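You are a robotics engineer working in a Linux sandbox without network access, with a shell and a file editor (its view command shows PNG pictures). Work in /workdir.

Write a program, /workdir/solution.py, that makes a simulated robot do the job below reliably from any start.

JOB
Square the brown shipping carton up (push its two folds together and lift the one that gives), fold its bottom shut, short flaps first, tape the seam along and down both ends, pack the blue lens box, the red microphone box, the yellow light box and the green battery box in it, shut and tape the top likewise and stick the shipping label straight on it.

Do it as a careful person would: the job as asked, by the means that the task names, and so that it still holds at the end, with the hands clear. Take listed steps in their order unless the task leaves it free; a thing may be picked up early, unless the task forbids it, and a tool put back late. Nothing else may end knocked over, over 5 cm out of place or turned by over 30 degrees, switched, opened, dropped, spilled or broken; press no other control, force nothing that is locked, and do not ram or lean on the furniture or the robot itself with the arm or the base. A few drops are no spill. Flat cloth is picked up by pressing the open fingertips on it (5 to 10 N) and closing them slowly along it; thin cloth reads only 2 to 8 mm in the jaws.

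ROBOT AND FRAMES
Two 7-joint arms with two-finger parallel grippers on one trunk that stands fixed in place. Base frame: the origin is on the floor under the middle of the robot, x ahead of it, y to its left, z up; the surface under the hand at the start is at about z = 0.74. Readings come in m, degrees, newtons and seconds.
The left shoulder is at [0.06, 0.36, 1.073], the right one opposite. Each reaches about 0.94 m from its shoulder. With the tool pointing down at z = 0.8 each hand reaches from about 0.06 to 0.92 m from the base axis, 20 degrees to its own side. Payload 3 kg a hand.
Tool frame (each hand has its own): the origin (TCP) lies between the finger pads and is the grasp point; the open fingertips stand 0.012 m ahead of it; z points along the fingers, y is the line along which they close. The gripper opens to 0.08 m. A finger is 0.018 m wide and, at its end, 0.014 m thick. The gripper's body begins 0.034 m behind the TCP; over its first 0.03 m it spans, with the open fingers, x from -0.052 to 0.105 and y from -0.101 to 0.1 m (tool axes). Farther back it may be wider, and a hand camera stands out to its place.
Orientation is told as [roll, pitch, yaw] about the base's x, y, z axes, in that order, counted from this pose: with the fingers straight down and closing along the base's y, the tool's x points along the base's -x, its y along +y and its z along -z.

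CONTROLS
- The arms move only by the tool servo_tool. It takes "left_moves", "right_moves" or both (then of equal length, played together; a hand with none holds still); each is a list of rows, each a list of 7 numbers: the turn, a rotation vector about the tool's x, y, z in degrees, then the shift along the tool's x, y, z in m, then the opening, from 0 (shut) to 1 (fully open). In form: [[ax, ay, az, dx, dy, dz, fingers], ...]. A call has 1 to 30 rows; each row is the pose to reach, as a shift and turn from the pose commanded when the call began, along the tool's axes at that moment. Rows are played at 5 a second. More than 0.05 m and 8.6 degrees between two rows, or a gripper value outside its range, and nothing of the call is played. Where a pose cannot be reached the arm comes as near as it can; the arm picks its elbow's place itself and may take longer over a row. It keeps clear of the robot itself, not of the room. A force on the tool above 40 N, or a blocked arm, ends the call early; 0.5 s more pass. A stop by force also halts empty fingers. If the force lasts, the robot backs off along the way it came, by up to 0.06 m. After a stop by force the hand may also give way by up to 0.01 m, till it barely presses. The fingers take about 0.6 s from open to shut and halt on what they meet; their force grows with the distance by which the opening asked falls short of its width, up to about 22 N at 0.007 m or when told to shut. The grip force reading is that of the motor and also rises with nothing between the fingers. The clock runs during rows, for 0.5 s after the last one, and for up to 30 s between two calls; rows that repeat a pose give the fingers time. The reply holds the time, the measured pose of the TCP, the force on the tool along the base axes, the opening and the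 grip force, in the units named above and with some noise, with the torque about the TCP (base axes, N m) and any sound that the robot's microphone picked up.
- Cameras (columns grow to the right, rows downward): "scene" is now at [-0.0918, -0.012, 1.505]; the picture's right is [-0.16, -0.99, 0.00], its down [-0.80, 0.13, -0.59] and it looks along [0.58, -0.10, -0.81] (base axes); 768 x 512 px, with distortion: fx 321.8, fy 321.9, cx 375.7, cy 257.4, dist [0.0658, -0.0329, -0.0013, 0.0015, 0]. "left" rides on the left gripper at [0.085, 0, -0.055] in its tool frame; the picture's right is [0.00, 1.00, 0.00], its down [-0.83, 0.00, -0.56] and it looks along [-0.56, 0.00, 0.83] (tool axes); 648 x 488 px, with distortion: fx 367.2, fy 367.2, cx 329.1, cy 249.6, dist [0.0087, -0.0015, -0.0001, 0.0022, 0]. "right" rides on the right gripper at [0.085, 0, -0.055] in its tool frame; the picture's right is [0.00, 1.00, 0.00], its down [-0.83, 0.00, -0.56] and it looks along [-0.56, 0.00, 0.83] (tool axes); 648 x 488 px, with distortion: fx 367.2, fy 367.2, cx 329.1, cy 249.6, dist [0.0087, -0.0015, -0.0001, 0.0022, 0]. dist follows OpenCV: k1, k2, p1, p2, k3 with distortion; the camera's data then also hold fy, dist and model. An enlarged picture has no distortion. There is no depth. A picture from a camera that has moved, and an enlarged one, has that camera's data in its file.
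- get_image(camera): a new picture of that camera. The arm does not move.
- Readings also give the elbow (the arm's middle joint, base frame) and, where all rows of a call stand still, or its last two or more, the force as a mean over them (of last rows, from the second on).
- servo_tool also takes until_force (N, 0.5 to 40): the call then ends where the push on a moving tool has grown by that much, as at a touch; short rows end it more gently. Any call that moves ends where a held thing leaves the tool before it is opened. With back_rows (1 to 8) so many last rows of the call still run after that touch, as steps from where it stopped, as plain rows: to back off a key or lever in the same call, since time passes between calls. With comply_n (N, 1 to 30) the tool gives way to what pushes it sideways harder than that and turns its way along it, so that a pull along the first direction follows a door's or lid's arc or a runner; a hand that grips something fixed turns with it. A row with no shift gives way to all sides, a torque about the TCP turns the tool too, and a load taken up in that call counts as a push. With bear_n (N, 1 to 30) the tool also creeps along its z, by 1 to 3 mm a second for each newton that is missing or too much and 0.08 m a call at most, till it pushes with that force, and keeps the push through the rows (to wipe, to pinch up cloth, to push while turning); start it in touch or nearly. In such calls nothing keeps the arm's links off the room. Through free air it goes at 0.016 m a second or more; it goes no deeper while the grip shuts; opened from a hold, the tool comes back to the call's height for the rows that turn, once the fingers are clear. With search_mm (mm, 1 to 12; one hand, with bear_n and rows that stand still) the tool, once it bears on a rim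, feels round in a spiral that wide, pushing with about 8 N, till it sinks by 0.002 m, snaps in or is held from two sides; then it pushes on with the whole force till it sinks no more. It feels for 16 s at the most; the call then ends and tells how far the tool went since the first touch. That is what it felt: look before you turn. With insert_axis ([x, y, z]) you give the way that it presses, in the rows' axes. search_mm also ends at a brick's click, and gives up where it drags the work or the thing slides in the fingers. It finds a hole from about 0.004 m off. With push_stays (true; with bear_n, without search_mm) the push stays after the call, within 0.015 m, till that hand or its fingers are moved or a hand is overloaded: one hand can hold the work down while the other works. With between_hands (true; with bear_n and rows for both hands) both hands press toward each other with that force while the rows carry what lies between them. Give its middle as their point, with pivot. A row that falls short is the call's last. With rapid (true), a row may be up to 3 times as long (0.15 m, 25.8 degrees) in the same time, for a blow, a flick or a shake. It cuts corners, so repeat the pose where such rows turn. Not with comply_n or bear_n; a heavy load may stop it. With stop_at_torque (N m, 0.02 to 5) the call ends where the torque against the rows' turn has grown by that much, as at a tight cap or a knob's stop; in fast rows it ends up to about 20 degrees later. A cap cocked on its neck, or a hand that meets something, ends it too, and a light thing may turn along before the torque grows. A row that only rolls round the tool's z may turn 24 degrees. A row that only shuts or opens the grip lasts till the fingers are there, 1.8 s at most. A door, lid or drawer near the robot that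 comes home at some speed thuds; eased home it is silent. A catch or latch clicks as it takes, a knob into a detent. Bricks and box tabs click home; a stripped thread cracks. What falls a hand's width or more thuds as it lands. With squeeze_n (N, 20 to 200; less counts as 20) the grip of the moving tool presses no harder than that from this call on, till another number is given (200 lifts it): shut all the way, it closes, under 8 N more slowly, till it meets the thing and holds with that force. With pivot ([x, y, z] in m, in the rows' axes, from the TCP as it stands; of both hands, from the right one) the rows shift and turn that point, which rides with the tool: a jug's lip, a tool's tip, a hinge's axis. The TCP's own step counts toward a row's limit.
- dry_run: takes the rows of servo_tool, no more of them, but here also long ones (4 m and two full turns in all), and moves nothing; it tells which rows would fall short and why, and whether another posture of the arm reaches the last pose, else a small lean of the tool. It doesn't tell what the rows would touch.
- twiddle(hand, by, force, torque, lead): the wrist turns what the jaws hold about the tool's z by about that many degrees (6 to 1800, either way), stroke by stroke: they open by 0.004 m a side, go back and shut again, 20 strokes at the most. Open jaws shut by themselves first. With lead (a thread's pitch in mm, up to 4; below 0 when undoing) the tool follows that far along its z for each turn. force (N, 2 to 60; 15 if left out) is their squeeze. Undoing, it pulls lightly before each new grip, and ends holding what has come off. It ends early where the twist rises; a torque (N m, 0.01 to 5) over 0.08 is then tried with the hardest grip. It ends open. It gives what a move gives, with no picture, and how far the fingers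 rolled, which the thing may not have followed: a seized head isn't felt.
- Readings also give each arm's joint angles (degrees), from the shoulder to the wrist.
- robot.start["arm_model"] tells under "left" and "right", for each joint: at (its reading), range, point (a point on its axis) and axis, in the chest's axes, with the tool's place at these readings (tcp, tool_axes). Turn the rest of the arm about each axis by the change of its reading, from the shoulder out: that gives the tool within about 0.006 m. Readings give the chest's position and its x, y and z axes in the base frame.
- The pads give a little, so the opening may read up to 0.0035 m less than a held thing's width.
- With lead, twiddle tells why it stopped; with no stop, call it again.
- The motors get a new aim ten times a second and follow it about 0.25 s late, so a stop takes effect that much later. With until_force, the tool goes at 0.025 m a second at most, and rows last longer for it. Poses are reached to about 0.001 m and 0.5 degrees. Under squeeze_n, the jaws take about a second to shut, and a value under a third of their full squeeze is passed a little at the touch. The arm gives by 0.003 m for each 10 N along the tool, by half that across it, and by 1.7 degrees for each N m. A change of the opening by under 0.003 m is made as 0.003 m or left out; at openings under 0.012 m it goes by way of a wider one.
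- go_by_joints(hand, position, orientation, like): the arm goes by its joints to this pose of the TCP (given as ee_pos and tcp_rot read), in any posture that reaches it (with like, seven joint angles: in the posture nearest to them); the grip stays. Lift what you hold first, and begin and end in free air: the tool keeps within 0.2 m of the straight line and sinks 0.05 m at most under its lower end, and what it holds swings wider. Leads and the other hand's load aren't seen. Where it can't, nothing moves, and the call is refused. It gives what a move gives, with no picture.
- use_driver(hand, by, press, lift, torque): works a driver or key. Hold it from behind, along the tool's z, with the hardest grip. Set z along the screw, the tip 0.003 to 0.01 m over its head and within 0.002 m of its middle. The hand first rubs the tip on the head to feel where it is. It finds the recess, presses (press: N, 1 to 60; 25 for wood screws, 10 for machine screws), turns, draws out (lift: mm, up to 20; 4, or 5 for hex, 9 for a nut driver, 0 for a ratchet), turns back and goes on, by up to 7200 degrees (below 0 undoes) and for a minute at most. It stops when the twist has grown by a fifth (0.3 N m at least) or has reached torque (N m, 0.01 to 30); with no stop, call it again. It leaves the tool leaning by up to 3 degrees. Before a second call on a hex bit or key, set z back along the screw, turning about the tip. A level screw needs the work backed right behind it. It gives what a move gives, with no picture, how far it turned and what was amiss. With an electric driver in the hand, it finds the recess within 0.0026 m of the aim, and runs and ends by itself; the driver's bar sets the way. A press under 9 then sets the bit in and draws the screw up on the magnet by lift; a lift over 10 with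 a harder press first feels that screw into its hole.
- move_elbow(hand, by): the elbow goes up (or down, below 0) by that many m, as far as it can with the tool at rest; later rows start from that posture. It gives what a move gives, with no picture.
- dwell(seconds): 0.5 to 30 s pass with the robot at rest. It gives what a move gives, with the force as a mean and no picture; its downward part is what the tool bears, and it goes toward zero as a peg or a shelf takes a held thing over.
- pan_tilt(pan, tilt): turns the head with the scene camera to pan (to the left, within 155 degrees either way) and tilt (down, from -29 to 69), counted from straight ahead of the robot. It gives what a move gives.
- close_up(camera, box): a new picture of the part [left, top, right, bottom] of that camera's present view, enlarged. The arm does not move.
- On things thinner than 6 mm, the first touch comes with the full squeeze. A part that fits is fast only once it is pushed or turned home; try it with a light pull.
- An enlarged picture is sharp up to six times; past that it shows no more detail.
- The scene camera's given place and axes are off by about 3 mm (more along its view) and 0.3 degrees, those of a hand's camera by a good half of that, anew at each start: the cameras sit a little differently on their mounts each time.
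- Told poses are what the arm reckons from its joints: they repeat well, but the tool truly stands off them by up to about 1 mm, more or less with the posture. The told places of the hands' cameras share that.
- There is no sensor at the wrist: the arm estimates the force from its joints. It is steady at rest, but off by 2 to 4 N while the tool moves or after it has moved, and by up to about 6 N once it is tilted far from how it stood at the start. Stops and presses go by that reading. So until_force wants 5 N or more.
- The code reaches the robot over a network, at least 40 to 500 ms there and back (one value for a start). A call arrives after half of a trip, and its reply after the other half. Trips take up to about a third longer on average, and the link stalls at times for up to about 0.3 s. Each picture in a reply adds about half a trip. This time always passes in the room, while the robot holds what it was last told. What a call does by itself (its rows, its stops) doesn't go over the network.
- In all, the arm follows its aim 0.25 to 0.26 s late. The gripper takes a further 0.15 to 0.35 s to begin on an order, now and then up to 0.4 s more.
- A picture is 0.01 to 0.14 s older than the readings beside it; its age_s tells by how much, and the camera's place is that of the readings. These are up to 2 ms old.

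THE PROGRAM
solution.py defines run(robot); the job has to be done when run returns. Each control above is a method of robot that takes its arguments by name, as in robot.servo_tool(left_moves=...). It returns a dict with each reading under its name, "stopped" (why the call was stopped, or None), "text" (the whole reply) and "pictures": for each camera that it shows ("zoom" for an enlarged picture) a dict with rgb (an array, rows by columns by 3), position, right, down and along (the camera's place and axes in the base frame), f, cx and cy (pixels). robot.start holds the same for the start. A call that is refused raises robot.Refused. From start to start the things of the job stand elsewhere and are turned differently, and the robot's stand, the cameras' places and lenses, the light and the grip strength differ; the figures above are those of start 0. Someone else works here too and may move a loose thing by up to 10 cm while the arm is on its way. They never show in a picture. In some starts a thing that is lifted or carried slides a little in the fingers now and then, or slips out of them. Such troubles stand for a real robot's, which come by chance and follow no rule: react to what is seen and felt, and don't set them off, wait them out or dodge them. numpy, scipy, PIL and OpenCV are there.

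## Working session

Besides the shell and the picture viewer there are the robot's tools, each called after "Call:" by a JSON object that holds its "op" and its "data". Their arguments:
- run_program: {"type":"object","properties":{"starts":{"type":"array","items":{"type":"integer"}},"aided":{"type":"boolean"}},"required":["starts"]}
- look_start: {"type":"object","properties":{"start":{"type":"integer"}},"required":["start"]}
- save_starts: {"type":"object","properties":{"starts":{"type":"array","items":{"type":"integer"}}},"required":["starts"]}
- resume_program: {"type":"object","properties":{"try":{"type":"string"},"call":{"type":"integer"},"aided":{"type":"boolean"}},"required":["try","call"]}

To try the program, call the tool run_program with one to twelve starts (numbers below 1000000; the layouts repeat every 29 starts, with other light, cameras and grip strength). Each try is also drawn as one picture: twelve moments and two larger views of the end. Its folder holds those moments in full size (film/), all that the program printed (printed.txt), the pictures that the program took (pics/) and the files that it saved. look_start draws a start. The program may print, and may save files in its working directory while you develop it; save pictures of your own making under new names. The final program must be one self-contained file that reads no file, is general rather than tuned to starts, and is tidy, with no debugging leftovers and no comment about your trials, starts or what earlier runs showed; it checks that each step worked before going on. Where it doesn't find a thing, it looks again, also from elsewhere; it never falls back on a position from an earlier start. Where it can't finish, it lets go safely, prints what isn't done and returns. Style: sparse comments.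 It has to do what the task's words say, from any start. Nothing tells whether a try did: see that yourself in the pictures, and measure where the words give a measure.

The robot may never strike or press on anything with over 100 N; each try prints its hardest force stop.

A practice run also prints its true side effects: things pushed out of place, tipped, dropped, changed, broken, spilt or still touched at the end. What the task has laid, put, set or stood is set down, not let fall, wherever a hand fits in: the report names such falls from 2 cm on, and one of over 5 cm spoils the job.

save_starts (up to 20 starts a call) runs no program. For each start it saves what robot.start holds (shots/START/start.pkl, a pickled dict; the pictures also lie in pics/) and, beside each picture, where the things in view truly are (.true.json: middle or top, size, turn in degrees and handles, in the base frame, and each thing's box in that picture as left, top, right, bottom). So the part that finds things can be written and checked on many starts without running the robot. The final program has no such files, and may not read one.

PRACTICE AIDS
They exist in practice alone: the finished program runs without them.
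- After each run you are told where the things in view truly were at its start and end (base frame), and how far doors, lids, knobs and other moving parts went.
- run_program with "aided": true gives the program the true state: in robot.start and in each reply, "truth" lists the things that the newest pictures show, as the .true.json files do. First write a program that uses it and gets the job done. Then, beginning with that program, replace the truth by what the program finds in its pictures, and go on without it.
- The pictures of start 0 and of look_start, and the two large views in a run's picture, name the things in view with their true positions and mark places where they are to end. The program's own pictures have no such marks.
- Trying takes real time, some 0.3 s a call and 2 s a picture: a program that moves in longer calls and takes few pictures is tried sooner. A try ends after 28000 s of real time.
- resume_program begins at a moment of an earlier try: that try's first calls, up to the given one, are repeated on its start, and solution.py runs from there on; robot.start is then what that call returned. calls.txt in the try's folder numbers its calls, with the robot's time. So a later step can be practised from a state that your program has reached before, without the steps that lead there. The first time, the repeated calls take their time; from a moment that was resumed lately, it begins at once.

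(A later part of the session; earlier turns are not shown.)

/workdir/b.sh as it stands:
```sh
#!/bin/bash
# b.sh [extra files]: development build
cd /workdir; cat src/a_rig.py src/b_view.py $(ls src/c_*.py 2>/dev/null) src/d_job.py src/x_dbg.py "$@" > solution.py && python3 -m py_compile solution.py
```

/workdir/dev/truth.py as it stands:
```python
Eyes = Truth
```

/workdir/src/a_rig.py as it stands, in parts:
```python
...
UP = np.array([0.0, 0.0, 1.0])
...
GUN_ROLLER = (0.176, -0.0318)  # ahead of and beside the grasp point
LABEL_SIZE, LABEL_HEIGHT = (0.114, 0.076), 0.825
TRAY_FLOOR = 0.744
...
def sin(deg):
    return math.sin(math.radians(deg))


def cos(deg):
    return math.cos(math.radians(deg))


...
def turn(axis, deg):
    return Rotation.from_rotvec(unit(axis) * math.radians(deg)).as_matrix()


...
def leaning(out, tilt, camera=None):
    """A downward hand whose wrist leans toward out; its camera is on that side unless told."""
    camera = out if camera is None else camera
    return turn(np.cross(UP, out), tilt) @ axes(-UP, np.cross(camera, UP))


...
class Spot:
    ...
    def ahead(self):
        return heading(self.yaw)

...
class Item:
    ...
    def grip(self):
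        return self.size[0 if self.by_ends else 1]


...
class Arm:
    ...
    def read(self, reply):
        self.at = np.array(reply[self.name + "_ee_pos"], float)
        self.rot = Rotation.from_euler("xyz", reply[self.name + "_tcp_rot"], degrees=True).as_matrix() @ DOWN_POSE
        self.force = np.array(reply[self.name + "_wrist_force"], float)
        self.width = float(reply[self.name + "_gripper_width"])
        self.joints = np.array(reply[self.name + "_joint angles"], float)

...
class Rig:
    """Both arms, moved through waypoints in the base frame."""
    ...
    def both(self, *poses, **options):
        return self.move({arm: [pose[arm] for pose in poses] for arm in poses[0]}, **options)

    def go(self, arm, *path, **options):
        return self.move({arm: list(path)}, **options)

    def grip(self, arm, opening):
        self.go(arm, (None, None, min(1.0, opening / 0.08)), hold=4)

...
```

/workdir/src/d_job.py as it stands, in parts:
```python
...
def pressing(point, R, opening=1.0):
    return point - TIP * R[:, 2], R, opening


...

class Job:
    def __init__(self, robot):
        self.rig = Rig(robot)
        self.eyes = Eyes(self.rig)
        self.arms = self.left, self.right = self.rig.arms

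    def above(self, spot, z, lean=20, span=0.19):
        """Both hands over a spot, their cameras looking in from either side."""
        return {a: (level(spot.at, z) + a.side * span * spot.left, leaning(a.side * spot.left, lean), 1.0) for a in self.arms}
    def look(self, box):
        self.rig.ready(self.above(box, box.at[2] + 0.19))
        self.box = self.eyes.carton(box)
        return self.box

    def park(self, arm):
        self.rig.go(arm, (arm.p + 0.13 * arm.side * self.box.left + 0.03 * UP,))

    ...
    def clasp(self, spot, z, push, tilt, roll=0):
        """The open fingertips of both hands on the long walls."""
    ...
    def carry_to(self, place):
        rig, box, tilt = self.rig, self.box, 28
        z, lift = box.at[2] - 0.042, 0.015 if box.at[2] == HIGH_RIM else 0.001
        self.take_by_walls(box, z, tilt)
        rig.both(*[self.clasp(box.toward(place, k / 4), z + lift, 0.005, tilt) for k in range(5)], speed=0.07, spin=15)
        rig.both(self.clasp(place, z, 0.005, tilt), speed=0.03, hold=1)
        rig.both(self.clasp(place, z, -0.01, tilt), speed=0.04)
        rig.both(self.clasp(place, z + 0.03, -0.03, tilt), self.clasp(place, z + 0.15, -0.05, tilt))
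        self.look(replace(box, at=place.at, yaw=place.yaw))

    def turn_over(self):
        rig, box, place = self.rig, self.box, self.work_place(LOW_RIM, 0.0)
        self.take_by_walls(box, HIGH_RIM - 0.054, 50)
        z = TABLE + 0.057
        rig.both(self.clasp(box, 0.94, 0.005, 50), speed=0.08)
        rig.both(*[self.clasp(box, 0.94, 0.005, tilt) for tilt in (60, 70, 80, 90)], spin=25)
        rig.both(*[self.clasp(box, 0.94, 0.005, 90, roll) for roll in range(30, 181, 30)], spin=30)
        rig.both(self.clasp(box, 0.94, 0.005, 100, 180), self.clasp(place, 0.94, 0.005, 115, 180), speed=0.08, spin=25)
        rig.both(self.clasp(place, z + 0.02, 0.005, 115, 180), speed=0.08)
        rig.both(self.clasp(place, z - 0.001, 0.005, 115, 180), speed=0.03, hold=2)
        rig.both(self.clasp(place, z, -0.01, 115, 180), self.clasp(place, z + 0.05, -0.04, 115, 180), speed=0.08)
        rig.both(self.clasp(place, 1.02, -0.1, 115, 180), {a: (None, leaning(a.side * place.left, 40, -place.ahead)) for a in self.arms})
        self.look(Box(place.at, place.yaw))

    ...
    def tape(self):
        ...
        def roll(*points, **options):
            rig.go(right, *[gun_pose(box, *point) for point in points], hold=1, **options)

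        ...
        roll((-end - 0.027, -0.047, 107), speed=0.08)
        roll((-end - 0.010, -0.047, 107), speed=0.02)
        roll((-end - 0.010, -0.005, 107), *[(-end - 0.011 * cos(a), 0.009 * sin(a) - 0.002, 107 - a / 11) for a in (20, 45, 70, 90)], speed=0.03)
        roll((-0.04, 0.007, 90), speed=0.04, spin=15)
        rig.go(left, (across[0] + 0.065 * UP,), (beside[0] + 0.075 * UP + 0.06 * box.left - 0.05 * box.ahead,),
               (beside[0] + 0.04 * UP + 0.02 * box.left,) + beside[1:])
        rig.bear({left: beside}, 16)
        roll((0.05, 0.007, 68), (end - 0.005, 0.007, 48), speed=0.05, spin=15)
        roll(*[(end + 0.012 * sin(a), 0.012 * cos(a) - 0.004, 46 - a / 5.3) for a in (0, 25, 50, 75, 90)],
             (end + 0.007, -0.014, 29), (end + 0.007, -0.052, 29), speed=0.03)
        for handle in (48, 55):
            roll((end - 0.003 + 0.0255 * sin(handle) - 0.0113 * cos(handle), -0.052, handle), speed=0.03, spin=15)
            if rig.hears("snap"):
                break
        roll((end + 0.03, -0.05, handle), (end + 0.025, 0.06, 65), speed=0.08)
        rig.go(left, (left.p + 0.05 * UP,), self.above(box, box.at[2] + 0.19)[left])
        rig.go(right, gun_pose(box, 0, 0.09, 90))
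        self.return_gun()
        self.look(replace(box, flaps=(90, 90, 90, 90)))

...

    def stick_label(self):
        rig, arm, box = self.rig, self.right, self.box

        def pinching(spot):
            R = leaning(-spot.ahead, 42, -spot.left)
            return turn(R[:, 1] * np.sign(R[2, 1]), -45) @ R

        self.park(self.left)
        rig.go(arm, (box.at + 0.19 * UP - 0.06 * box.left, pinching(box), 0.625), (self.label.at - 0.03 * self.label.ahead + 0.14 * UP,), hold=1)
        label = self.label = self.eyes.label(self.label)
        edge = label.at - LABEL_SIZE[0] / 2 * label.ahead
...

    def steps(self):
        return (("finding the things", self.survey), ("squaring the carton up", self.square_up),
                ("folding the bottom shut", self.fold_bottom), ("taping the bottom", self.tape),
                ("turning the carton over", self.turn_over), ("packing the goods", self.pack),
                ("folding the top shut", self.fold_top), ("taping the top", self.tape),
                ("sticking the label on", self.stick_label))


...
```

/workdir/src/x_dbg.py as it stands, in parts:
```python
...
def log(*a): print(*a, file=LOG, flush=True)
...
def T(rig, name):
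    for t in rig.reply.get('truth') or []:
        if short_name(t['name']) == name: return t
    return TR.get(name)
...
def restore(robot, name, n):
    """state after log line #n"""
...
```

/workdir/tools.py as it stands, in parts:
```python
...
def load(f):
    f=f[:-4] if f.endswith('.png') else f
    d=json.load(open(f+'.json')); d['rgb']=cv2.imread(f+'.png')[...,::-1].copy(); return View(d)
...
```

Call:
{"op": "run_program", "data": {"starts": [47,34,30,35], "aided": true}}

```text
start 47: the program ran to its end; ended at 513 s after 267 calls; force stops 1, the hardest at 40 N; side effects: none; picture: runs/046_start47/film.png
truly, at the start (base frame, m): brown shipping carton middle [0.448, 0.054, 0.742], turned -86.0 degrees; blue lens box middle [0.524, 0.366, 0.766], turned -87.0 degrees; brown shipping carton inside top [0.404, 0.051, 0.823], turned -86.0 degrees; red microphone box middle [0.497, 0.279, 0.76], turned -3.0 degrees; yellow light box middle [0.391, 0.37, 0.759], turned 2.0 degrees; green battery box middle [0.373, 0.28, 0.758], turned -6.0 degrees; shipping label middle [0.504, -0.418, 0.825], turned -91.0 degrees; brown shipping carton back top flap middle [0.551, -0.099, 0.751], turned to 0.0 degrees (shut 90.0, open 0.0); shallow goods tray middle [0.446, 0.325, 0.747], turned -91.0 degrees; brown shipping carton back wall middle [0.46, -0.106, 0.751], turned to 178.0 degrees (shut 90.0, open 0.0); carton leaflet middle [0.781, 0.048, 0.873], turned -108.0 degrees; red tape gun middle [0.446, -0.292, 0.779], turned -1.0 degrees; brown shipping carton front top flap middle [0.539, 0.06, 0.742], turned to 0.0 degrees (shut 90.0, open 0.0); brown shipping carton back bottom flap middle [0.369, -0.112, 0.751], turned to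 0.0 degrees (shut 90.0, open 0.0); brown shipping carton left top flap middle [0.533, 0.09, 0.748], turned to 0.0 degrees (shut 90.0, open 0.0); label feeder middle [0.53, -0.418, 0.787], turned -91.0 degrees
truly, at the end (base frame, m): brown shipping carton middle [0.401, 0.136, 0.792], turned -1.0 degrees; shipping label middle [0.378, 0.016, 0.845], turned -91.0 degrees; brown shipping carton back top flap middle [0.403, 0.013, 0.843], turned to 90.2 degrees (shut 90.0, open 0.0); brown shipping carton left top flap middle [0.331, 0.056, 0.839], turned to 89.9 degrees (shut 90.0, open 0.0); brown shipping carton back wall middle [0.403, -0.027, 0.792], turned to 91.3 degrees (shut 90.0, open 0.0); brown shipping carton front top flap middle [0.401, 0.096, 0.843], turned to 90.2 degrees (shut 90.0, open 0.0); brown shipping carton right top flap middle [0.473, 0.053, 0.839], turned to 89.9 degrees (shut 90.0, open 0.0); brown shipping carton left wall middle [0.29, 0.056, 0.792], turned to 88.7 degrees (shut 90.0, open 0.0); brown shipping carton front bottom flap middle [0.401, 0.096, 0.742], turned to 90.0 degrees (shut 90.0, open 0.0); brown shipping carton right wall middle [0.514, 0.053, 0.792], turned to 88.7 degrees (shut 90.0, open 0.0); shallow goods tray middle [0.446, 0.325, 0.747], turned -91.0 degrees; red tape gun middle [0.448, -0.293, 0.779], turned -1.0 degrees; packing tool board middle [0.446, -0.355, 0.745], turned -91.0 degrees; carton leaflet middle [0.781, 0.048, 0.873], turned -108.0 degrees
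truly, parts that move: brown shipping carton back top flap turns from 90 (shut) to 0 (open) degrees: 0 at the start, -83.6 to 90.3 on the way, 90.2 at the end; brown shipping carton back wall turns from 90 (shut) to 0 (open) degrees: 178 at the start, 45 to 178 on the way, 91.3 at the end; brown shipping carton front top flap turns from 90 (shut) to 0 (open) degrees: 0 at the start, -83.2 to 90.3 on the way, 90.2 at the end; brown shipping carton back bottom flap turns from 90 (shut) to 0 (open) degrees: 0 at the start, 0 to 90.3 on the way, 90 at the end; brown shipping carton left top flap turns from 90 (shut) to 0 (open) degrees: 0 at the start, 0 to 107.3 on the way, 89.9 at the end; brown shipping carton left wall turns from 90 (shut) to 0 (open) degrees: 2 at the start, 2 to 135 on the way, 88.7 at the end; brown shipping carton left bottom flap turns from 90 (shut) to 0 (open) degrees: 0 at the start, 0 to 172 on the way, 89.8 at the end; brown shipping carton right bottom flap turns from 90 (shut) to 0 (open) degrees: -0 at the start, -0 to 172 on the way, 89.7 at the end
Stopped: stopped in row 4 (right hand): the force on the tool passed its limit at 40 N (the readings are from after the stop); the commanded pose is now the measured one. Not done: sticking the label on.

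start 34: the program ran to its end; ended at 511 s after 269 calls; force stops 0; side effects: none; picture: runs/046_start34/film.png
truly, at the start (base frame, m): brown shipping carton middle [0.648, 0.053, 0.742], turned -108.0 degrees; blue lens box middle [0.758, 0.337, 0.766], turned -86.0 degrees; brown shipping carton inside top [0.606, 0.066, 0.823], turned -108.0 degrees; red microphone box middle [0.732, 0.249, 0.76], turned -2.0 degrees; yellow light box middle [0.625, 0.339, 0.759], turned 3.0 degrees; green battery box middle [0.608, 0.249, 0.758], turned -5.0 degrees; shipping label middle [0.75, -0.447, 0.825], turned -90.0 degrees; brown shipping carton back wall middle [0.6, -0.099, 0.751], turned to 178.0 degrees (shut 90.0, open 0.0); brown shipping carton back bottom flap middle [0.513, -0.072, 0.751], turned to 0.0 degrees (shut 90.0, open 0.0); brown shipping carton back top flap middle [0.687, -0.127, 0.751], turned to 0.0 degrees (shut 90.0, open 0.0); shallow goods tray middle [0.68, 0.295, 0.747], turned -90.0 degrees; brown shipping carton front bottom flap middle [0.561, 0.081, 0.742], turned to 0.0 degrees (shut 90.0, open 0.0); brown shipping carton left wall middle [0.658, 0.081, 0.748], turned to 2.0 degrees (shut 90.0, open 0.0); red tape gun middle [0.69, -0.322, 0.779], turned 0.0 degrees; brown shipping carton left bottom flap middle [0.574, 0.108, 0.748], turned to 0.0 degrees (shut 90.0, open 0.0); brown shipping carton front top flap middle [0.735, 0.025, 0.742], turned to 0.0 degrees (shut 90.0, open 0.0)
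truly, at the end (base frame, m): brown shipping carton middle [0.538, 0.11, 0.792], turned -1.0 degrees; shipping label middle [0.522, -0.006, 0.845], turned -86.0 degrees; brown shipping carton back top flap middle [0.54, -0.013, 0.843], turned to 90.1 degrees (shut 90.0, open 0.0); brown shipping carton front top flap middle [0.537, 0.07, 0.843], turned to 90.1 degrees (shut 90.0, open 0.0); brown shipping carton back wall middle [0.539, -0.053, 0.792], turned to 91.2 degrees (shut 90.0, open 0.0); brown shipping carton right top flap middle [0.61, 0.027, 0.839], turned to 89.8 degrees (shut 90.0, open 0.0); brown shipping carton left top flap middle [0.467, 0.03, 0.839], turned to 89.8 degrees (shut 90.0, open 0.0); brown shipping carton right wall middle [0.65, 0.027, 0.792], turned to 88.8 degrees (shut 90.0, open 0.0); brown shipping carton back bottom flap middle [0.54, -0.013, 0.742], turned to 90.0 degrees (shut 90.0, open 0.0); brown shipping carton left wall middle [0.427, 0.029, 0.792], turned to 88.8 degrees (shut 90.0, open 0.0); brown shipping carton front bottom flap middle [0.537, 0.07, 0.742], turned to 90.0 degrees (shut 90.0, open 0.0); shallow goods tray middle [0.68, 0.295, 0.747], turned -90.0 degrees; red tape gun middle [0.692, -0.322, 0.779], turned 0.0 degrees; packing tool board middle [0.692, -0.385, 0.745], turned -90.0 degrees; label feeder middle [0.778, -0.447, 0.787], turned -90.0 degrees
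truly, parts that move: brown shipping carton back wall turns from 90 (shut) to 0 (open) degrees: 178 at the start, 45 to 178 on the way, 91.2 at the end; brown shipping carton back bottom flap turns from 90 (shut) to 0 (open) degrees: 0 at the start, 0 to 90.4 on the way, 90 at the end; brown shipping carton back top flap turns from 90 (shut) to 0 (open) degrees: 0 at the start, -83.4 to 90.2 on the way, 90.1 at the end; brown shipping carton front bottom flap turns from 90 (shut) to 0 (open) degrees: 0 at the start, 0 to 90.3 on the way, 90 at the end; brown shipping carton left wall turns from 90 (shut) to 0 (open) degrees: 2 at the start, 2 to 135 on the way, 88.8 at the end; brown shipping carton left bottom flap turns from 90 (shut) to 0 (open) degrees: 0 at the start, 0 to 172 on the way, 89.7 at the end; brown shipping carton front top flap turns from 90 (shut) to 0 (open) degrees: 0 at the start, -83.1 to 90.2 on the way, 90.1 at the end; brown shipping carton left top flap turns from 90 (shut) to 0 (open) degrees: 0 at the start, 0 to 105.2 on the way, 89.8 at the end
The carton is packed, taped and labelled.

start 30: the program ran to its end; ended at 215 s after 112 calls; force stops 1, the hardest at 40 N; side effects: gear carton is still touched; gear carton back is still touched; picture: runs/046_start30/film.png
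truly, at the start (base frame, m): brown shipping carton middle [0.439, 0.19, 0.742], turned -83.0 degrees; blue lens box middle [0.508, 0.487, 0.766], turned -86.0 degrees; brown shipping carton inside top [0.394, 0.185, 0.823], turned -83.0 degrees; red microphone box middle [0.482, 0.399, 0.76], turned -2.0 degrees; yellow light box middle [0.375, 0.489, 0.759], turned 3.0 degrees; green battery box middle [0.358, 0.399, 0.758], turned -5.0 degrees; shipping label middle [0.5, -0.297, 0.825], turned -90.0 degrees; brown shipping carton back wall middle [0.458, 0.031, 0.751], turned to 178.0 degrees (shut 90.0, open 0.0); brown shipping carton back top flap middle [0.549, 0.042, 0.751], turned to 0.0 degrees (shut 90.0, open 0.0); brown shipping carton back bottom flap middle [0.367, 0.02, 0.751], turned to 0.0 degrees (shut 90.0, open 0.0); brown shipping carton front top flap middle [0.529, 0.201, 0.742], turned to 0.0 degrees (shut 90.0, open 0.0); brown shipping carton left wall middle [0.435, 0.22, 0.748], turned to 2.0 degrees (shut 90.0, open 0.0); brown shipping carton left top flap middle [0.522, 0.231, 0.748], turned to 0.0 degrees (shut 90.0, open 0.0); shallow goods tray middle [0.43, 0.445, 0.747], turned -90.0 degrees; brown shipping carton front bottom flap middle [0.348, 0.179, 0.742], turned to 0.0 degrees (shut 90.0, open 0.0); brown shipping carton left bottom flap middle [0.348, 0.209, 0.748], turned to 0.0 degrees (shut 90.0, open 0.0)
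truly, at the end (base frame, m): brown shipping carton middle [0.433, 0.155, 0.792], turned 0.0 degrees; blue lens box middle [0.508, 0.487, 0.766], turned -86.0 degrees; red microphone box middle [0.482, 0.399, 0.76], turned -2.0 degrees; yellow light box middle [0.375, 0.489, 0.759], turned 3.0 degrees; green battery box middle [0.358, 0.399, 0.758], turned -5.0 degrees; shipping label middle [0.5, -0.297, 0.825], turned -90.0 degrees; brown shipping carton back wall middle [0.44, -0.008, 0.793], turned to 92.4 degrees (shut 90.0, open 0.0); brown shipping carton back top flap middle [0.44, -0.008, 0.884], turned to 0.6 degrees (shut 90.0, open 0.0); brown shipping carton front top flap middle [0.433, 0.155, 0.884], turned to 1.2 degrees (shut 90.0, open 0.0); brown shipping carton front bottom flap middle [0.433, 0.115, 0.742], turned to 90.3 degrees (shut 90.0, open 0.0); brown shipping carton back bottom flap middle [0.44, 0.032, 0.742], turned to 90.1 degrees (shut 90.0, open 0.0); brown shipping carton right bottom flap middle [0.508, 0.072, 0.746], turned to 90.1 degrees (shut 90.0, open 0.0); brown shipping carton left bottom flap middle [0.366, 0.075, 0.746], turned to 90.6 degrees (shut 90.0, open 0.0); brown shipping carton right wall middle [0.549, 0.074, 0.792], turned to 87.6 degrees (shut 90.0, open 0.0); brown shipping carton left wall middle [0.325, 0.073, 0.792], turned to 87.6 degrees (shut 90.0, open 0.0); red tape gun middle [0.442, -0.181, 0.779], turned 3.0 degrees
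truly, parts that move: brown shipping carton back wall turns from 90 (shut) to 0 (open) degrees: 178 at the start, 45 to 178 on the way, 92.4 at the end; brown shipping carton back top flap turns from 90 (shut) to 0 (open) degrees: 0 at the start, 0 to 0.9 on the way, 0.6 at the end; brown shipping carton back bottom flap turns from 90 (shut) to 0 (open) degrees: 0 at the start, 0 to 90.3 on the way, 90.1 at the end; brown shipping carton front top flap turns from 90 (shut) to 0 (open) degrees: 0 at the start, 0 to 1.3 on the way, 1.2 at the end; brown shipping carton left wall turns from 90 (shut) to 0 (open) degrees: 2 at the start, 2 to 135 on the way, 87.6 at the end; brown shipping carton left top flap turns from 90 (shut) to 0 (open) degrees: 0 at the start, 0 to 0 on the way, 0 at the end; brown shipping carton front bottom flap turns from 90 (shut) to 0 (open) degrees: 0 at the start, 0 to 90.4 on the way, 90.3 at the end; brown shipping carton left bottom flap turns from 90 (shut) to 0 (open) degrees: 0 at the start, 0 to 172 on the way, 90.6 at the end
Stopped: stopped in row 4 (right hand): the force on the tool passed its limit at 40 N (the readings are from after the stop); the commanded pose is now the measured one. Not done: turning the carton over, packing the goods, folding the top shut, taping the top, sticking the label on.

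start 35: the program ran to its end; ended at 567 s after 270 calls; force stops 0; side effects: none; picture: runs/046_start35/film.png
truly, at the start (base frame, m): blue lens box middle [0.547, 0.284, 0.766], turned -89.0 degrees; brown shipping carton inside top [0.364, -0.004, 0.823], turned -92.0 degrees; red microphone box middle [0.517, 0.198, 0.76], turned -5.0 degrees; yellow light box middle [0.414, 0.293, 0.759], turned 0.0 degrees; green battery box middle [0.393, 0.204, 0.758], turned -8.0 degrees; shipping label middle [0.5, -0.498, 0.825], turned -93.0 degrees; brown shipping carton back top flap middle [0.494, -0.169, 0.751], turned to 0.0 degrees (shut 90.0, open 0.0); brown shipping carton back wall middle [0.402, -0.166, 0.751], turned to 178.0 degrees (shut 90.0, open 0.0); brown shipping carton front top flap middle [0.5, -0.009, 0.742], turned to 0.0 degrees (shut 90.0, open 0.0); shallow goods tray middle [0.467, 0.246, 0.747], turned -93.0 degrees; brown shipping carton left top flap middle [0.497, 0.021, 0.748], turned to 0.0 degrees (shut 90.0, open 0.0); brown shipping carton left wall middle [0.409, 0.024, 0.748], turned to 2.0 degrees (shut 90.0, open 0.0); brown shipping carton back bottom flap middle [0.311, -0.162, 0.751], turned to 0.0 degrees (shut 90.0, open 0.0); red tape gun middle [0.446, -0.371, 0.779], turned -3.0 degrees; brown shipping carton front bottom flap middle [0.317, -0.002, 0.742], turned to 0.0 degrees (shut 90.0, open 0.0); brown shipping carton left bottom flap middle [0.322, 0.028, 0.748], turned to 0.0 degrees (shut 90.0, open 0.0)
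truly, at the end (base frame, m): brown shipping carton middle [0.493, 0.064, 0.792], turned 0.0 degrees; shipping label middle [0.467, -0.058, 0.845], turned -90.0 degrees; brown shipping carton back top flap middle [0.496, -0.059, 0.843], turned to 90.2 degrees (shut 90.0, open 0.0); brown shipping carton front top flap middle [0.493, 0.023, 0.843], turned to 90.2 degrees (shut 90.0, open 0.0); brown shipping carton back wall middle [0.496, -0.1, 0.792], turned to 91.2 degrees (shut 90.0, open 0.0); brown shipping carton right top flap middle [0.566, -0.019, 0.839], turned to 89.9 degrees (shut 90.0, open 0.0); brown shipping carton left top flap middle [0.423, -0.017, 0.839], turned to 89.9 degrees (shut 90.0, open 0.0); shallow goods tray middle [0.467, 0.246, 0.747], turned -93.0 degrees; red tape gun middle [0.448, -0.373, 0.779], turned -3.0 degrees; brown shipping carton right wall middle [0.606, -0.018, 0.792], turned to 88.8 degrees (shut 90.0, open 0.0); brown shipping carton back bottom flap middle [0.496, -0.059, 0.742], turned to 90.0 degrees (shut 90.0, open 0.0); brown shipping carton front bottom flap middle [0.493, 0.023, 0.742], turned to 90.0 degrees (shut 90.0, open 0.0); brown shipping carton left wall middle [0.383, -0.018, 0.792], turned to 88.8 degrees (shut 90.0, open 0.0); packing tool board middle [0.443, -0.433, 0.745], turned -93.0 degrees; label feeder middle [0.526, -0.499, 0.787], turned -93.0 degrees; carton leaflet middle [0.836, 0.024, 0.873], turned -88.0 degrees
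truly, parts that move: brown shipping carton back top flap turns from 90 (shut) to 0 (open) degrees: 0 at the start, -83.5 to 90.3 on the way, 90.2 at the end; brown shipping carton back wall turns from 90 (shut) to 0 (open) degrees: 178 at the start, 45 to 178 on the way, 91.2 at the end; brown shipping carton front top flap turns from 90 (shut) to 0 (open) degrees: 0 at the start, -83.9 to 90.3 on the way, 90.2 at the end; brown shipping carton left top flap turns from 90 (shut) to 0 (open) degrees: 0 at the start, 0 to 107.8 on the way, 89.9 at the end; brown shipping carton left wall turns from 90 (shut) to 0 (open) degrees: 2 at the start, 2 to 135 on the way, 88.8 at the end; brown shipping carton back bottom flap turns from 90 (shut) to 0 (open) degrees: 0 at the start, 0 to 90.4 on the way, 90 at the end; brown shipping carton front bottom flap turns from 90 (shut) to 0 (open) degrees: 0 at the start, 0 to 90.4 on the way, 90 at the end; brown shipping carton left bottom flap turns from 90 (shut) to 0 (open) degrees: 0 at the start, 0 to 172 on the way, 89.8 at the end
The carton is packed, taped and labelled.
```

```bash
cd /workdir && cat > lg.sh <<'E'
#!/bin/bash
# lg.sh run from to [width]
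awk -v a=${2:-0} -v b=${3:-9999} '/^#/{n=substr($1,2)+0} n>=a&&n<=b' runs/$1/log.txt | grep -v "${Q:-^   q}" | grep -v ' 0s \|> taken\|times; it has\|^carton\|^flat' | sed 's/ w80//g; s/ [bflr][bt]f=\(90\|89\|-41\)//g; s/ lw=8[89]//; s/0\.\([0-9]\)/.\1/g; s/ (the readings are from.*//' | cut -c1-${4:-200}
E
./lg.sh 046_start30 103 115; echo; ./lg.sh 046_start47 255 270; echo; ./lg.sh 046_start34 246 270; for r in 046_start47 046_start34 046_start30 046_start35; do echo $r; ./lg.sh $r 0 999 400 | grep -A1 'tape:61[0-9]\|tape:62[0-2]' | grep -v '^--' | sed 's/L\[[^]]*\]//; s/ [a-z]*f=[0-9]*//g; s/ gun\[[^]]*\] y[-0-9]* t[0-9]*//; s/ w22//' | tr '\n' ' ' | sed 's/#/\n#/g' | grep 'heard\|!' | sed 's/   > heard://' | cut -c1-130; done
```

```text
#105 195s take_by_walls:540 L[.468,.213,1.008] F[-1,0,0] R[.469,-.064,1.008] F[-1,0,1]  lbf=93 rbf=92
#106 197s take_by_walls:541 L[.468,.183,.878] F[-1,-1,1] R[.468,-.035,.877] F[-1,-1,0]  lbf=93 rbf=92
#107 199s take_by_walls:542 L[.469,.173,.878] F[0,12,-2] R[.469,-.024,.878] F[0,-13,3]  lbf=93 rbf=92
#108 201s turn_over:558 L[.469,.173,.95] F[0,12,-2] R[.47,-.025,.95] F[-1,-12,0]  C[.472,.156,.943] y-180 t90 lbf=93 rbf=92
#109 203s turn_over:559 L[.468,.17,.94] F[0,10,-2] R[.47,-.022,.94] F[0,-12,2]  lbf=93 rbf=92
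#110 209s turn_over:560 L[.469,.17,.939] F[0,11,-2] R[.47,-.022,.939] F[1,-13,1]  C[.466,.156,.936] y0 t90 lbf=92
#111 211s turn_over:561 L[.438,.171,.946] F[1,11,-2] R[.438,-.025,.945] F[1,-12,1]  C[.434,.155,.932] y0 t90 lbf=92
#112 213s turn_over:562 L[.438,.171,.823] F[-1,10,-1] R[.438,-.025,.822] F[1,-10,2]  C[.434,.155,.809] y0 t90 lbf=92
#113 215s turn_over:563 L[.437,.171,.81] F[2,2,0] R[.438,-.026,.811] F[0,-4,2]  C[.434,.155,.792] y0 t90 gun[.442,-.181,.779] y3 t0 lbf=91
   > stopped in row 4 (right hand): the force on the tool passed its limit at 40 N

#255 482s stick_label:679 L[.406,.375,1.063] F[-1,-1,1] R[.474,-.418,.965] F[1,0,-1] w50 
#258 484s stick_label:682 L[.406,.375,1.063] F[0,-1,1] R[.426,-.416,.84] F[-2,-3,-2] w50 
#259 485s stick_label:683 L[.406,.375,1.063] F[0,-1,0] R[.461,-.418,.839] F[-2,-2,-1] w50 
#260 487s stick_label:684 L[.406,.375,1.063] F[0,-1,0] R[.465,-.418,.851] F[3,0,4] w0  label[.504,-.418,.852] y-91 t47
#261 491s stick_label:685 L[.406,.375,1.063] F[-1,-2,1] R[.487,-.418,.985] F[1,-3,-2] w0  label[.519,-.417,.94] y-91 t57
#262 497s stick_label:692 L[.406,.375,1.063] F[-1,-2,0] R[.363,.016,.965] F[1,-2,0] w0  label[.394,.017,.92] y-90 t58
#263 502s stick_label:693 L[.406,.375,1.063] F[-1,-2,0] R[.336,.016,.871] F[2,-4,6] w0  label[.386,.017,.859] y-90 t1
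#264 504s stick_label:694 L[.406,.375,1.063] F[-1,-2,0] R[.336,.016,.871] F[0,-3,0] w12  label[.384,.016,.857] y-90 t1
#265 507s stick_label:695 L[.407,.375,1.063] F[-1,-2,0] R[.282,.015,.895] F[1,-3,-3] w12  C[.401,.136,.792] y-1 t90 label[.378,.016,.845] y-91 t0
#266 510s stick_label:697 L[.406,.375,1.063] F[-2,-2,0] R[.378,.015,.945] F[-2,1,-1] 
#267 512s stick_label:699 L[.407,.375,1.063] F[-2,-2,0] R[.378,.016,.872] F[1,0,-2] 
#268 513s stick_label:700 L[.406,.375,1.063] F[-2,-2,0] R[.379,.016,.857] F[0,0,-3] 
   > stopped in row 4 (right hand): the force on the tool passed its limit at 40 N

#246 461s park:358 L[.54,.35,1.064] F[-1,3,-2] R[.541,-.16,1.033] F[2,0,0] 
#247 467s stick_label:679 L[.54,.35,1.063] F[-2,2,-1] R[.72,-.447,.965] F[1,2,-3] w50 
#250 468s stick_label:682 L[.54,.35,1.063] F[-1,3,-1] R[.673,-.447,.84] F[2,2,-1] w50 
#251 470s stick_label:683 L[.54,.35,1.063] F[-2,4,-2] R[.707,-.446,.841] F[1,0,-2] w50 
#252 472s stick_label:684 L[.54,.35,1.063] F[0,2,0] R[.712,-.447,.854] F[4,-1,5] w1  label[.754,-.447,.853] y-88 t47
#253 476s stick_label:685 L[.541,.35,1.063] F[0,2,0] R[.733,-.446,.986] F[2,1,-3] w0  label[.767,-.444,.936] y-88 t58
#254 482s stick_label:692 L[.541,.35,1.063] F[-1,2,-1] R[.498,-.01,.966] F[2,0,-2] w0  label[.533,-.007,.916] y-88 t57
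#255 487s stick_label:693 L[.54,.35,1.063] F[-2,2,-1] R[.471,-.009,.874] F[4,1,8] w1  label[.524,-.008,.858] y-88 t0
#256 489s stick_label:694 L[.541,.35,1.063] F[-2,2,-1] R[.471,-.009,.875] F[2,0,-2] w12  label[.524,-.006,.857] y-86 t10
#257 493s stick_label:695 L[.54,.35,1.063] F[-4,1,-2] R[.417,-.009,.896] F[2,0,-2] w12  label[.522,-.006,.845] y-86 t0
#258 495s stick_label:697 L[.54,.35,1.064] F[-2,1,-1] R[.514,-.01,.946] F[1,0,0] 
#259 497s stick_label:699 L[.54,.35,1.064] F[-1,3,-1] R[.514,-.009,.872] F[1,0,0] 
#260 499s stick_label:700 L[.54,.35,1.064] F[-1,3,-1] R[.513,-.01,.872] F[1,1,1] 
#261 501s stick_label:699 L[.54,.35,1.064] F[-1,4,-1] R[.514,-.009,.872] F[1,1,0] w42 
#262 502s stick_label:700 L[.54,.35,1.064] F[-1,5,-2] R[.514,-.01,.873] F[2,1,0] w42 
#263 504s stick_label:699 L[.54,.35,1.064] F[-1,5,-2] R[.514,-.01,.873] F[2,1,0] w0 
#264 506s stick_label:700 L[.54,.35,1.064] F[-1,3,-1] R[.514,-.01,.872] F[2,1,-1] w0 
#265 507s stick_label:701 L[.54,.35,1.063] F[0,3,0] R[.513,-.01,.965] F[2,1,-1] w0 
#266 509s look:353 L[.541,.22,1.033] F[-4,2,-2] R[.541,-.16,1.033] F[2,1,0] 
#267 511s look:353 L[.54,.22,1.033] F[-3,2,0] R[.54,-.159,1.033] F[2,1,1] 
046_start47
#83 132s tape:610  F[-2,0,19] w67 R[.639,.038,1.038] F[4,-2,-6]   rip 
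#84 136s tape:611  F[-2,0,19] w67 R[.604,.039,1.102] F[0,-2,-2]   rip, rip 
#85 140s tape:612  F[-1,0,18] w67 R[.507,.039,1.109] F[0,-1,4]   rip, rip 
#89 153s tape:616  F[-2,1,15] R[.236,.039,1.085] F[-1,-1,0] q4!4   rip, rip, rip, rip 
#90 159s tape:617  F[0,1,14] R[.178,.039,.986] F[-5,-2,-4] q4!0  C[.44,.122,.871] y-180 t90  rip, rip 
#91 162s tape:620  F[0,1,14] R[.223,.039,1.025] F[-4,-1,-6] q4!4   snap 
#232 421s tape:610  F[-1,1,21] w67 R[.61,.054,.958] F[4,-2,-5]   rip 
#233 424s tape:611  F[0,1,20] w67 R[.574,.055,1.023] F[0,-2,1]   rip, rip 
#234 428s tape:612  F[0,1,20] w67 R[.478,.056,1.031] F[0,0,3]   rip, rip 
#239 442s tape:616  F[-1,0,15] R[.207,.055,1.006] F[-2,-3,1] q4!3   rip, rip, rip, rip 
#240 448s tape:617  F[0,-1,15] R[.149,.055,.907] F[-5,-1,-2] q4!5   rip, rip, snap, rip 
#241 451s tape:620  F[0,-1,15] R[.192,.055,.946] F[-4,-2,-8] q4!5   snap 
046_start34
#82 129s tape:610  F[-4,3,16] w67 R[.743,.029,1.038] F[10,1,-4]   rip 
#83 133s tape:611  F[-1,2,16] w67 R[.708,.03,1.102] F[4,2,1]   rip, rip 
#84 136s tape:612  F[-1,2,16] w67 R[.611,.03,1.11] F[5,0,3]   rip, rip 
#89 151s tape:616  F[-8,1,15] R[.341,.029,1.086] F[3,0,3]   rip, rip, rip, rip 
#90 157s tape:617  F[-2,3,12] R[.282,.03,.986] F[-1,2,-3] q4!9  C[.545,.113,.871] y-180 t90  rip, rip 
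#91 160s tape:620  F[-2,3,12] R[.326,.03,1.025] F[-1,0,-5]   snap 
#224 404s tape:610  F[-2,3,10] w67 R[.744,.029,.959] F[9,2,-5]   rip 
#225 407s tape:611  F[-2,3,8] w67 R[.709,.029,1.024] F[7,1,3]   rip, rip 
#226 411s tape:612  F[-2,3,8] w67 R[.613,.03,1.031] F[4,1,3]   rip, rip 
#231 425s tape:616  F[-5,4,15] R[.341,.03,1.007] F[5,3,2]   rip, rip, rip, rip 
#232 431s tape:617  F[-2,4,14] R[.282,.03,.907] F[-1,0,-4]   rip, rip, snap, rip 
#233 434s tape:620  F[-2,5,14] R[.327,.03,.946] F[-1,1,-5]   snap 
046_start30
#83 137s tape:610  F[0,0,14] w67 R[.672,.072,1.037] F[6,0,-3]   rip 
#84 141s tape:611  F[0,0,14] w67 R[.636,.073,1.102] F[1,0,2]   rip, rip 
#85 144s tape:612  F[0,0,14] w67 R[.539,.073,1.109] F[3,0,6]   rip, rip 
#90 159s tape:616  F[-2,0,14] R[.269,.073,1.086] F[2,-1,4]   rip, rip, rip, rip 
#91 164s tape:617  F[2,0,14] R[.21,.073,.986] F[-6,0,-2] q4!7  C[.472,.155,.871] y-180 t90  rip, rip 
#92 167s tape:620  F[2,0,14] R[.254,.073,1.025] F[-3,0,-5]   snap 
046_start35
#84 149s tape:610  F[-1,3,15] w67 R[.725,-.019,1.038] F[6,1,-4]   rip 
#85 153s tape:611  F[-1,3,14] w67 R[.689,-.018,1.102] F[4,0,1]   rip, rip 
#86 156s tape:612  F[-1,3,14] w67 R[.594,-.019,1.11] F[2,-1,4]   rip, rip 
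#90 171s tape:616  F[-2,2,16] R[.322,-.018,1.085] F[4,-1,-1] q4!7   rip, rip, rip, rip 
#91 177s tape:617  F[1,2,14] R[.264,-.019,.985] F[-2,1,-3] q4!2   rip, rip 
#92 180s tape:620  F[1,2,14] R[.308,-.018,1.025] F[-2,-1,-6] q4!7   snap 
#225 452s tape:610  F[2,3,14] w67 R[.701,-.018,.958] F[7,1,-3]   rip 
#226 456s tape:611  F[3,3,14] w67 R[.665,-.017,1.024] F[2,2,1]   rip, rip 
#227 460s tape:612  F[3,3,13] w67 R[.569,-.017,1.031] F[3,1,5]   rip, rip 
#231 474s tape:616  F[-2,1,17] R[.298,-.018,1.006] F[2,-2,-1] q4!4   rip, rip, rip, rip 
#232 480s tape:617  F[-2,2,17] R[.24,-.018,.907] F[-2,0,-2] q4!4   rip, rip, snap, rip 
#233 483s tape:620  F[-2,2,17] R[.284,-.018,.946] F[-2,-1,-5] q4!7   snap 
```

```bash
cd /workdir && python3 - <<'E'
s=open('src/d_job.py').read()
def rep(a,b):
    global s
    assert s.count(a)==1,(a,s.count(a)); s=s.replace(a,b)
rep("""46 - a / 5.3) for a in (0, 25, 50, 75, 90)],
             (end + 0.007, -0.014, 29), (end + 0.007, -0.052, 29), speed=0.03)""","""46 - a / 6.4) for a in (0, 25, 50, 75, 90)],
             (end + 0.007, -0.014, 32), (end + 0.007, -0.048, 32), speed=0.03)""")
rep("cos(handle), -0.052, handle)","cos(handle), -0.047, handle)")
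rep("roll((end + 0.03, -0.05, handle)","roll((end + 0.03, -0.045, handle)")
rep("""        rig.both(self.clasp(place, z + 0.02, 0.005, 115, 180), speed=0.08)
        rig.both(self.clasp(place, z - 0.001, 0.005, 115, 180), speed=0.03, hold=2)
""","""        rig.both(self.clasp(place, z + 0.012, 0.005, 115, 180), speed=0.08, hold=1)
        rig.both(self.clasp(place, z + 0.001, 0.005, 115, 180), speed=0.01, hold=2, may_stop=True)
""")
rep("""        rig.both(self.clasp(place, z, 0.005, tilt), speed=0.03, hold=1)
""","""        rig.both(self.clasp(place, z, 0.005, tilt), speed=0.012, hold=1, may_stop=True)
""")
i=s.index("    def stick_label"); j=s.index("    def steps")
s=s[:i]+'''    def take_label(self):
        rig, arm = self.rig, self.right
        rig.go(arm, (self.box.at + 0.19 * UP - 0.06 * self.box.left, pinching(self.box), 0.5),
               (self.label.at - 0.03 * self.label.ahead + 0.14 * UP,), hold=1)
        label = self.label = self.eyes.label(self.label)
        bend = label.at + (LABEL_END - LABEL_SIZE[0] / 2) * label.ahead

        def lifting(angle, opening, below=0.0):
            """The lower pad under the label's free end, which is bent up by angle."""
            end = bend + LABEL_END * (UP * sin(angle) - label.ahead * cos(angle))
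            along, across = label.ahead * cos(48) - UP * sin(48), label.ahead * sin(48) + UP * cos(48)
            return end + 0.005 * along + (opening / 2 - below) * across, pinching(label), opening / 0.08

        p, R, g = lifting(0, 0.04, 0.004)
        rig.go(arm, (p - 0.035 * label.ahead + 0.05 * UP, R, g), (p - 0.035 * label.ahead,))
        rig.go(arm, (p,), speed=0.05, hold=1)
        rig.go(arm, *[lifting(*a) for a in ((0, 0.04), (16, 0.04), (32, 0.04), (40, 0.03), (45, 0.02), (48, 0.012), (50, 0.0))], speed=0.01, hold=4)
        rig.go(arm, (arm.p + 0.012 * label.ahead + 0.035 * UP,), (arm.p + 0.025 * label.ahead + 0.135 * UP,), speed=0.05, hold=2)

    def lay_label(self, middle):
        rig, arm, box = self.rig, self.right, self.box
        far = middle + (LABEL_SIZE[0] / 2 - 0.004) * box.ahead

        def lay(back, height):
            return far - back * box.ahead + height * UP, pinching(box)

        rig.go(arm, lay(0.067, 0.15), lay(0.067, 0.12), speed=0.12, hold=4)
        rig.go(arm, lay(0.067, 0.085), lay(0.082, 0.055), lay(0.088, 0.038), speed=0.03)
        rig.go(arm, lay(0.092, 0.026), speed=0.012, hold=2)
        rig.grip(arm, 0.012)
        rig.go(arm, lay(0.125, 0.03), lay(0.15, 0.05), speed=0.025)
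        rig.go(arm, lay(0.15, 0.1))

    def stick_label(self):
        rig, arm, box = self.rig, self.right, self.box
        middle = box.at + 0.002 * UP - 0.04 * box.left - 0.03 * box.ahead
        self.park(self.left)
        self.take_label()
        self.lay_label(middle)
        R = leaning(-box.left, 0)
        rig.go(arm, (middle + 0.1 * UP, R, 1.0))
        for opening in (1.0, 0.52, 0.0):
            rig.go(arm, pressing(middle + 0.008 * UP, R, opening), speed=0.08, hold=3)
            rig.go(arm, pressing(middle - 0.003 * UP, R, opening), (None,), pressing(middle + 0.008 * UP, R, opening), speed=0.012, may_stop=True)
        rig.go(arm, (middle + 0.12 * UP,))
        self.look(box)

'''+s[j:]
rep("class Job:",'''def pinching(spot):
    """The hand that holds the label by its near end, the jaws sloping down ahead."""
    R = leaning(-spot.ahead, 42, -spot.left)
    return turn(R[:, 1] * np.sign(R[2, 1]), -45) @ R


class Job:''')
open('src/d_job.py','w').write(s)
s=open('src/a_rig.py').read()
rep("LABEL_SIZE, LABEL_HEIGHT = (0.114, 0.076), 0.825","LABEL_SIZE, LABEL_HEIGHT, LABEL_END = (0.114, 0.076), 0.825, 0.038")
open('src/a_rig.py','w').write(s)
E
cat > dev/f3.py <<'E'
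def run(robot):
    job = restore(robot, RUN, N); rig = job.rig; L, R = rig.arms
    _m = Rig.move
    def move(self, paths, **k):
        for i in range(max(map(len, paths.values()))):
            r = _m(self, {a: p[i:i + 1] for a, p in paths.items()}, **k) if STEP else None
            x = T(rig, 'shipping label'); log('     L', x and (x['centre'], x['yaw'], x['tilt'], x['foot_top_z']), R.at - R.p)
        return r if STEP else _m(self, paths, **k)
    if STEP: Rig.move = move
    job.stick_label()
RUN, N, STEP = '046_start34', 245, True
E
./b.sh dev/truth.py dev/f3.py; python3 -c "
import json,glob
d=json.load(open(glob.glob('shots/5/pics/*scene.true.json')[0])); d=d if isinstance(d,list) else d['things']; print([t for t in d if 'feeder' in t['name']])"; grep -h feeder shots/*/pics/*true.json -A12 | tr -d ' \n' | cut -c1-300
```

```text
[]
{"time_s":0.0,"things":[{"name":"brownshippingcarton","centre":[0.606,0.091,0.742],"size":[0.22,0.101,0.004],"yaw":-99.0,"tilt":0,"foot_top_z":[0.74,0.743],"box":[111,197,264,286]},{"name":"bluelensbox","centre":[0.71,0.377,0.766],"size":[0.058,0.058,0.044],"yaw":-87.0,"tilt":0,"foot_top_z":[0.744,0
```

Call:
{"op": "resume_program", "data": {"try": "046_start34", "call": 244, "aided": true}}

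```text
start 34: the program ran to its end; ended at 538 s after 47 calls; force stops 0; side effects: none; picture: runs/047_start34/film.png
truly, at the start (base frame, m): brown shipping carton middle [0.648, 0.053, 0.742], turned -108.0 degrees; blue lens box middle [0.758, 0.337, 0.766], turned -86.0 degrees; brown shipping carton inside top [0.606, 0.066, 0.823], turned -108.0 degrees; red microphone box middle [0.732, 0.249, 0.76], turned -2.0 degrees; yellow light box middle [0.625, 0.339, 0.759], turned 3.0 degrees; green battery box middle [0.608, 0.249, 0.758], turned -5.0 degrees; shipping label middle [0.75, -0.447, 0.825], turned -90.0 degrees; brown shipping carton back wall middle [0.6, -0.099, 0.751], turned to 178.0 degrees (shut 90.0, open 0.0); brown shipping carton back bottom flap middle [0.513, -0.072, 0.751], turned to 0.0 degrees (shut 90.0, open 0.0); brown shipping carton back top flap middle [0.687, -0.127, 0.751], turned to 0.0 degrees (shut 90.0, open 0.0); shallow goods tray middle [0.68, 0.295, 0.747], turned -90.0 degrees; brown shipping carton front bottom flap middle [0.561, 0.081, 0.742], turned to 0.0 degrees (shut 90.0, open 0.0); brown shipping carton left wall middle [0.658, 0.081, 0.748], turned to 2.0 degrees (shut 90.0, open 0.0); red tape gun middle [0.69, -0.322, 0.779], turned 0.0 degrees; brown shipping carton left bottom flap middle [0.574, 0.108, 0.748], turned to 0.0 degrees (shut 90.0, open 0.0); brown shipping carton front top flap middle [0.735, 0.025, 0.742], turned to 0.0 degrees (shut 90.0, open 0.0)
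truly, at the end (base frame, m): brown shipping carton middle [0.538, 0.112, 0.792], turned 0.0 degrees; shipping label middle [0.513, -0.011, 0.845], turned -90.0 degrees; brown shipping carton front top flap middle [0.538, 0.071, 0.843], turned to 90.1 degrees (shut 90.0, open 0.0); brown shipping carton back top flap middle [0.541, -0.011, 0.843], turned to 90.1 degrees (shut 90.0, open 0.0); brown shipping carton back wall middle [0.541, -0.052, 0.792], turned to 91.2 degrees (shut 90.0, open 0.0); brown shipping carton right top flap middle [0.611, 0.029, 0.839], turned to 89.8 degrees (shut 90.0, open 0.0); brown shipping carton left top flap middle [0.468, 0.031, 0.839], turned to 89.8 degrees (shut 90.0, open 0.0); brown shipping carton right wall middle [0.651, 0.029, 0.792], turned to 88.8 degrees (shut 90.0, open 0.0); brown shipping carton left wall middle [0.428, 0.03, 0.792], turned to 88.8 degrees (shut 90.0, open 0.0); brown shipping carton front bottom flap middle [0.538, 0.071, 0.742], turned to 90.0 degrees (shut 90.0, open 0.0); brown shipping carton back bottom flap middle [0.541, -0.011, 0.742], turned to 90.0 degrees (shut 90.0, open 0.0); shallow goods tray middle [0.68, 0.295, 0.747], turned -90.0 degrees; red tape gun middle [0.691, -0.322, 0.779], turned 0.0 degrees; packing tool board middle [0.691, -0.385, 0.745], turned -90.0 degrees; label feeder middle [0.777, -0.446, 0.787], turned -90.0 degrees
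truly, parts that move: brown shipping carton back wall turns from 90 (shut) to 0 (open) degrees: 178 at the start, 45 to 178 on the way, 91.2 at the end; brown shipping carton back bottom flap turns from 90 (shut) to 0 (open) degrees: 0 at the start, 0 to 90.4 on the way, 90 at the end; brown shipping carton back top flap turns from 90 (shut) to 0 (open) degrees: 0 at the start, -83.4 to 90.2 on the way, 90.1 at the end; brown shipping carton front bottom flap turns from 90 (shut) to 0 (open) degrees: 0 at the start, 0 to 90.3 on the way, 90 at the end; brown shipping carton left wall turns from 90 (shut) to 0 (open) degrees: 2 at the start, 2 to 135 on the way, 88.8 at the end; brown shipping carton left bottom flap turns from 90 (shut) to 0 (open) degrees: 0 at the start, 0 to 172 on the way, 89.7 at the end; brown shipping carton front top flap turns from 90 (shut) to 0 (open) degrees: 0 at the start, -83.1 to 90.2 on the way, 90.1 at the end; brown shipping carton left top flap turns from 90 (shut) to 0 (open) degrees: 0 at the start, 0 to 105.2 on the way, 89.8 at the end
```

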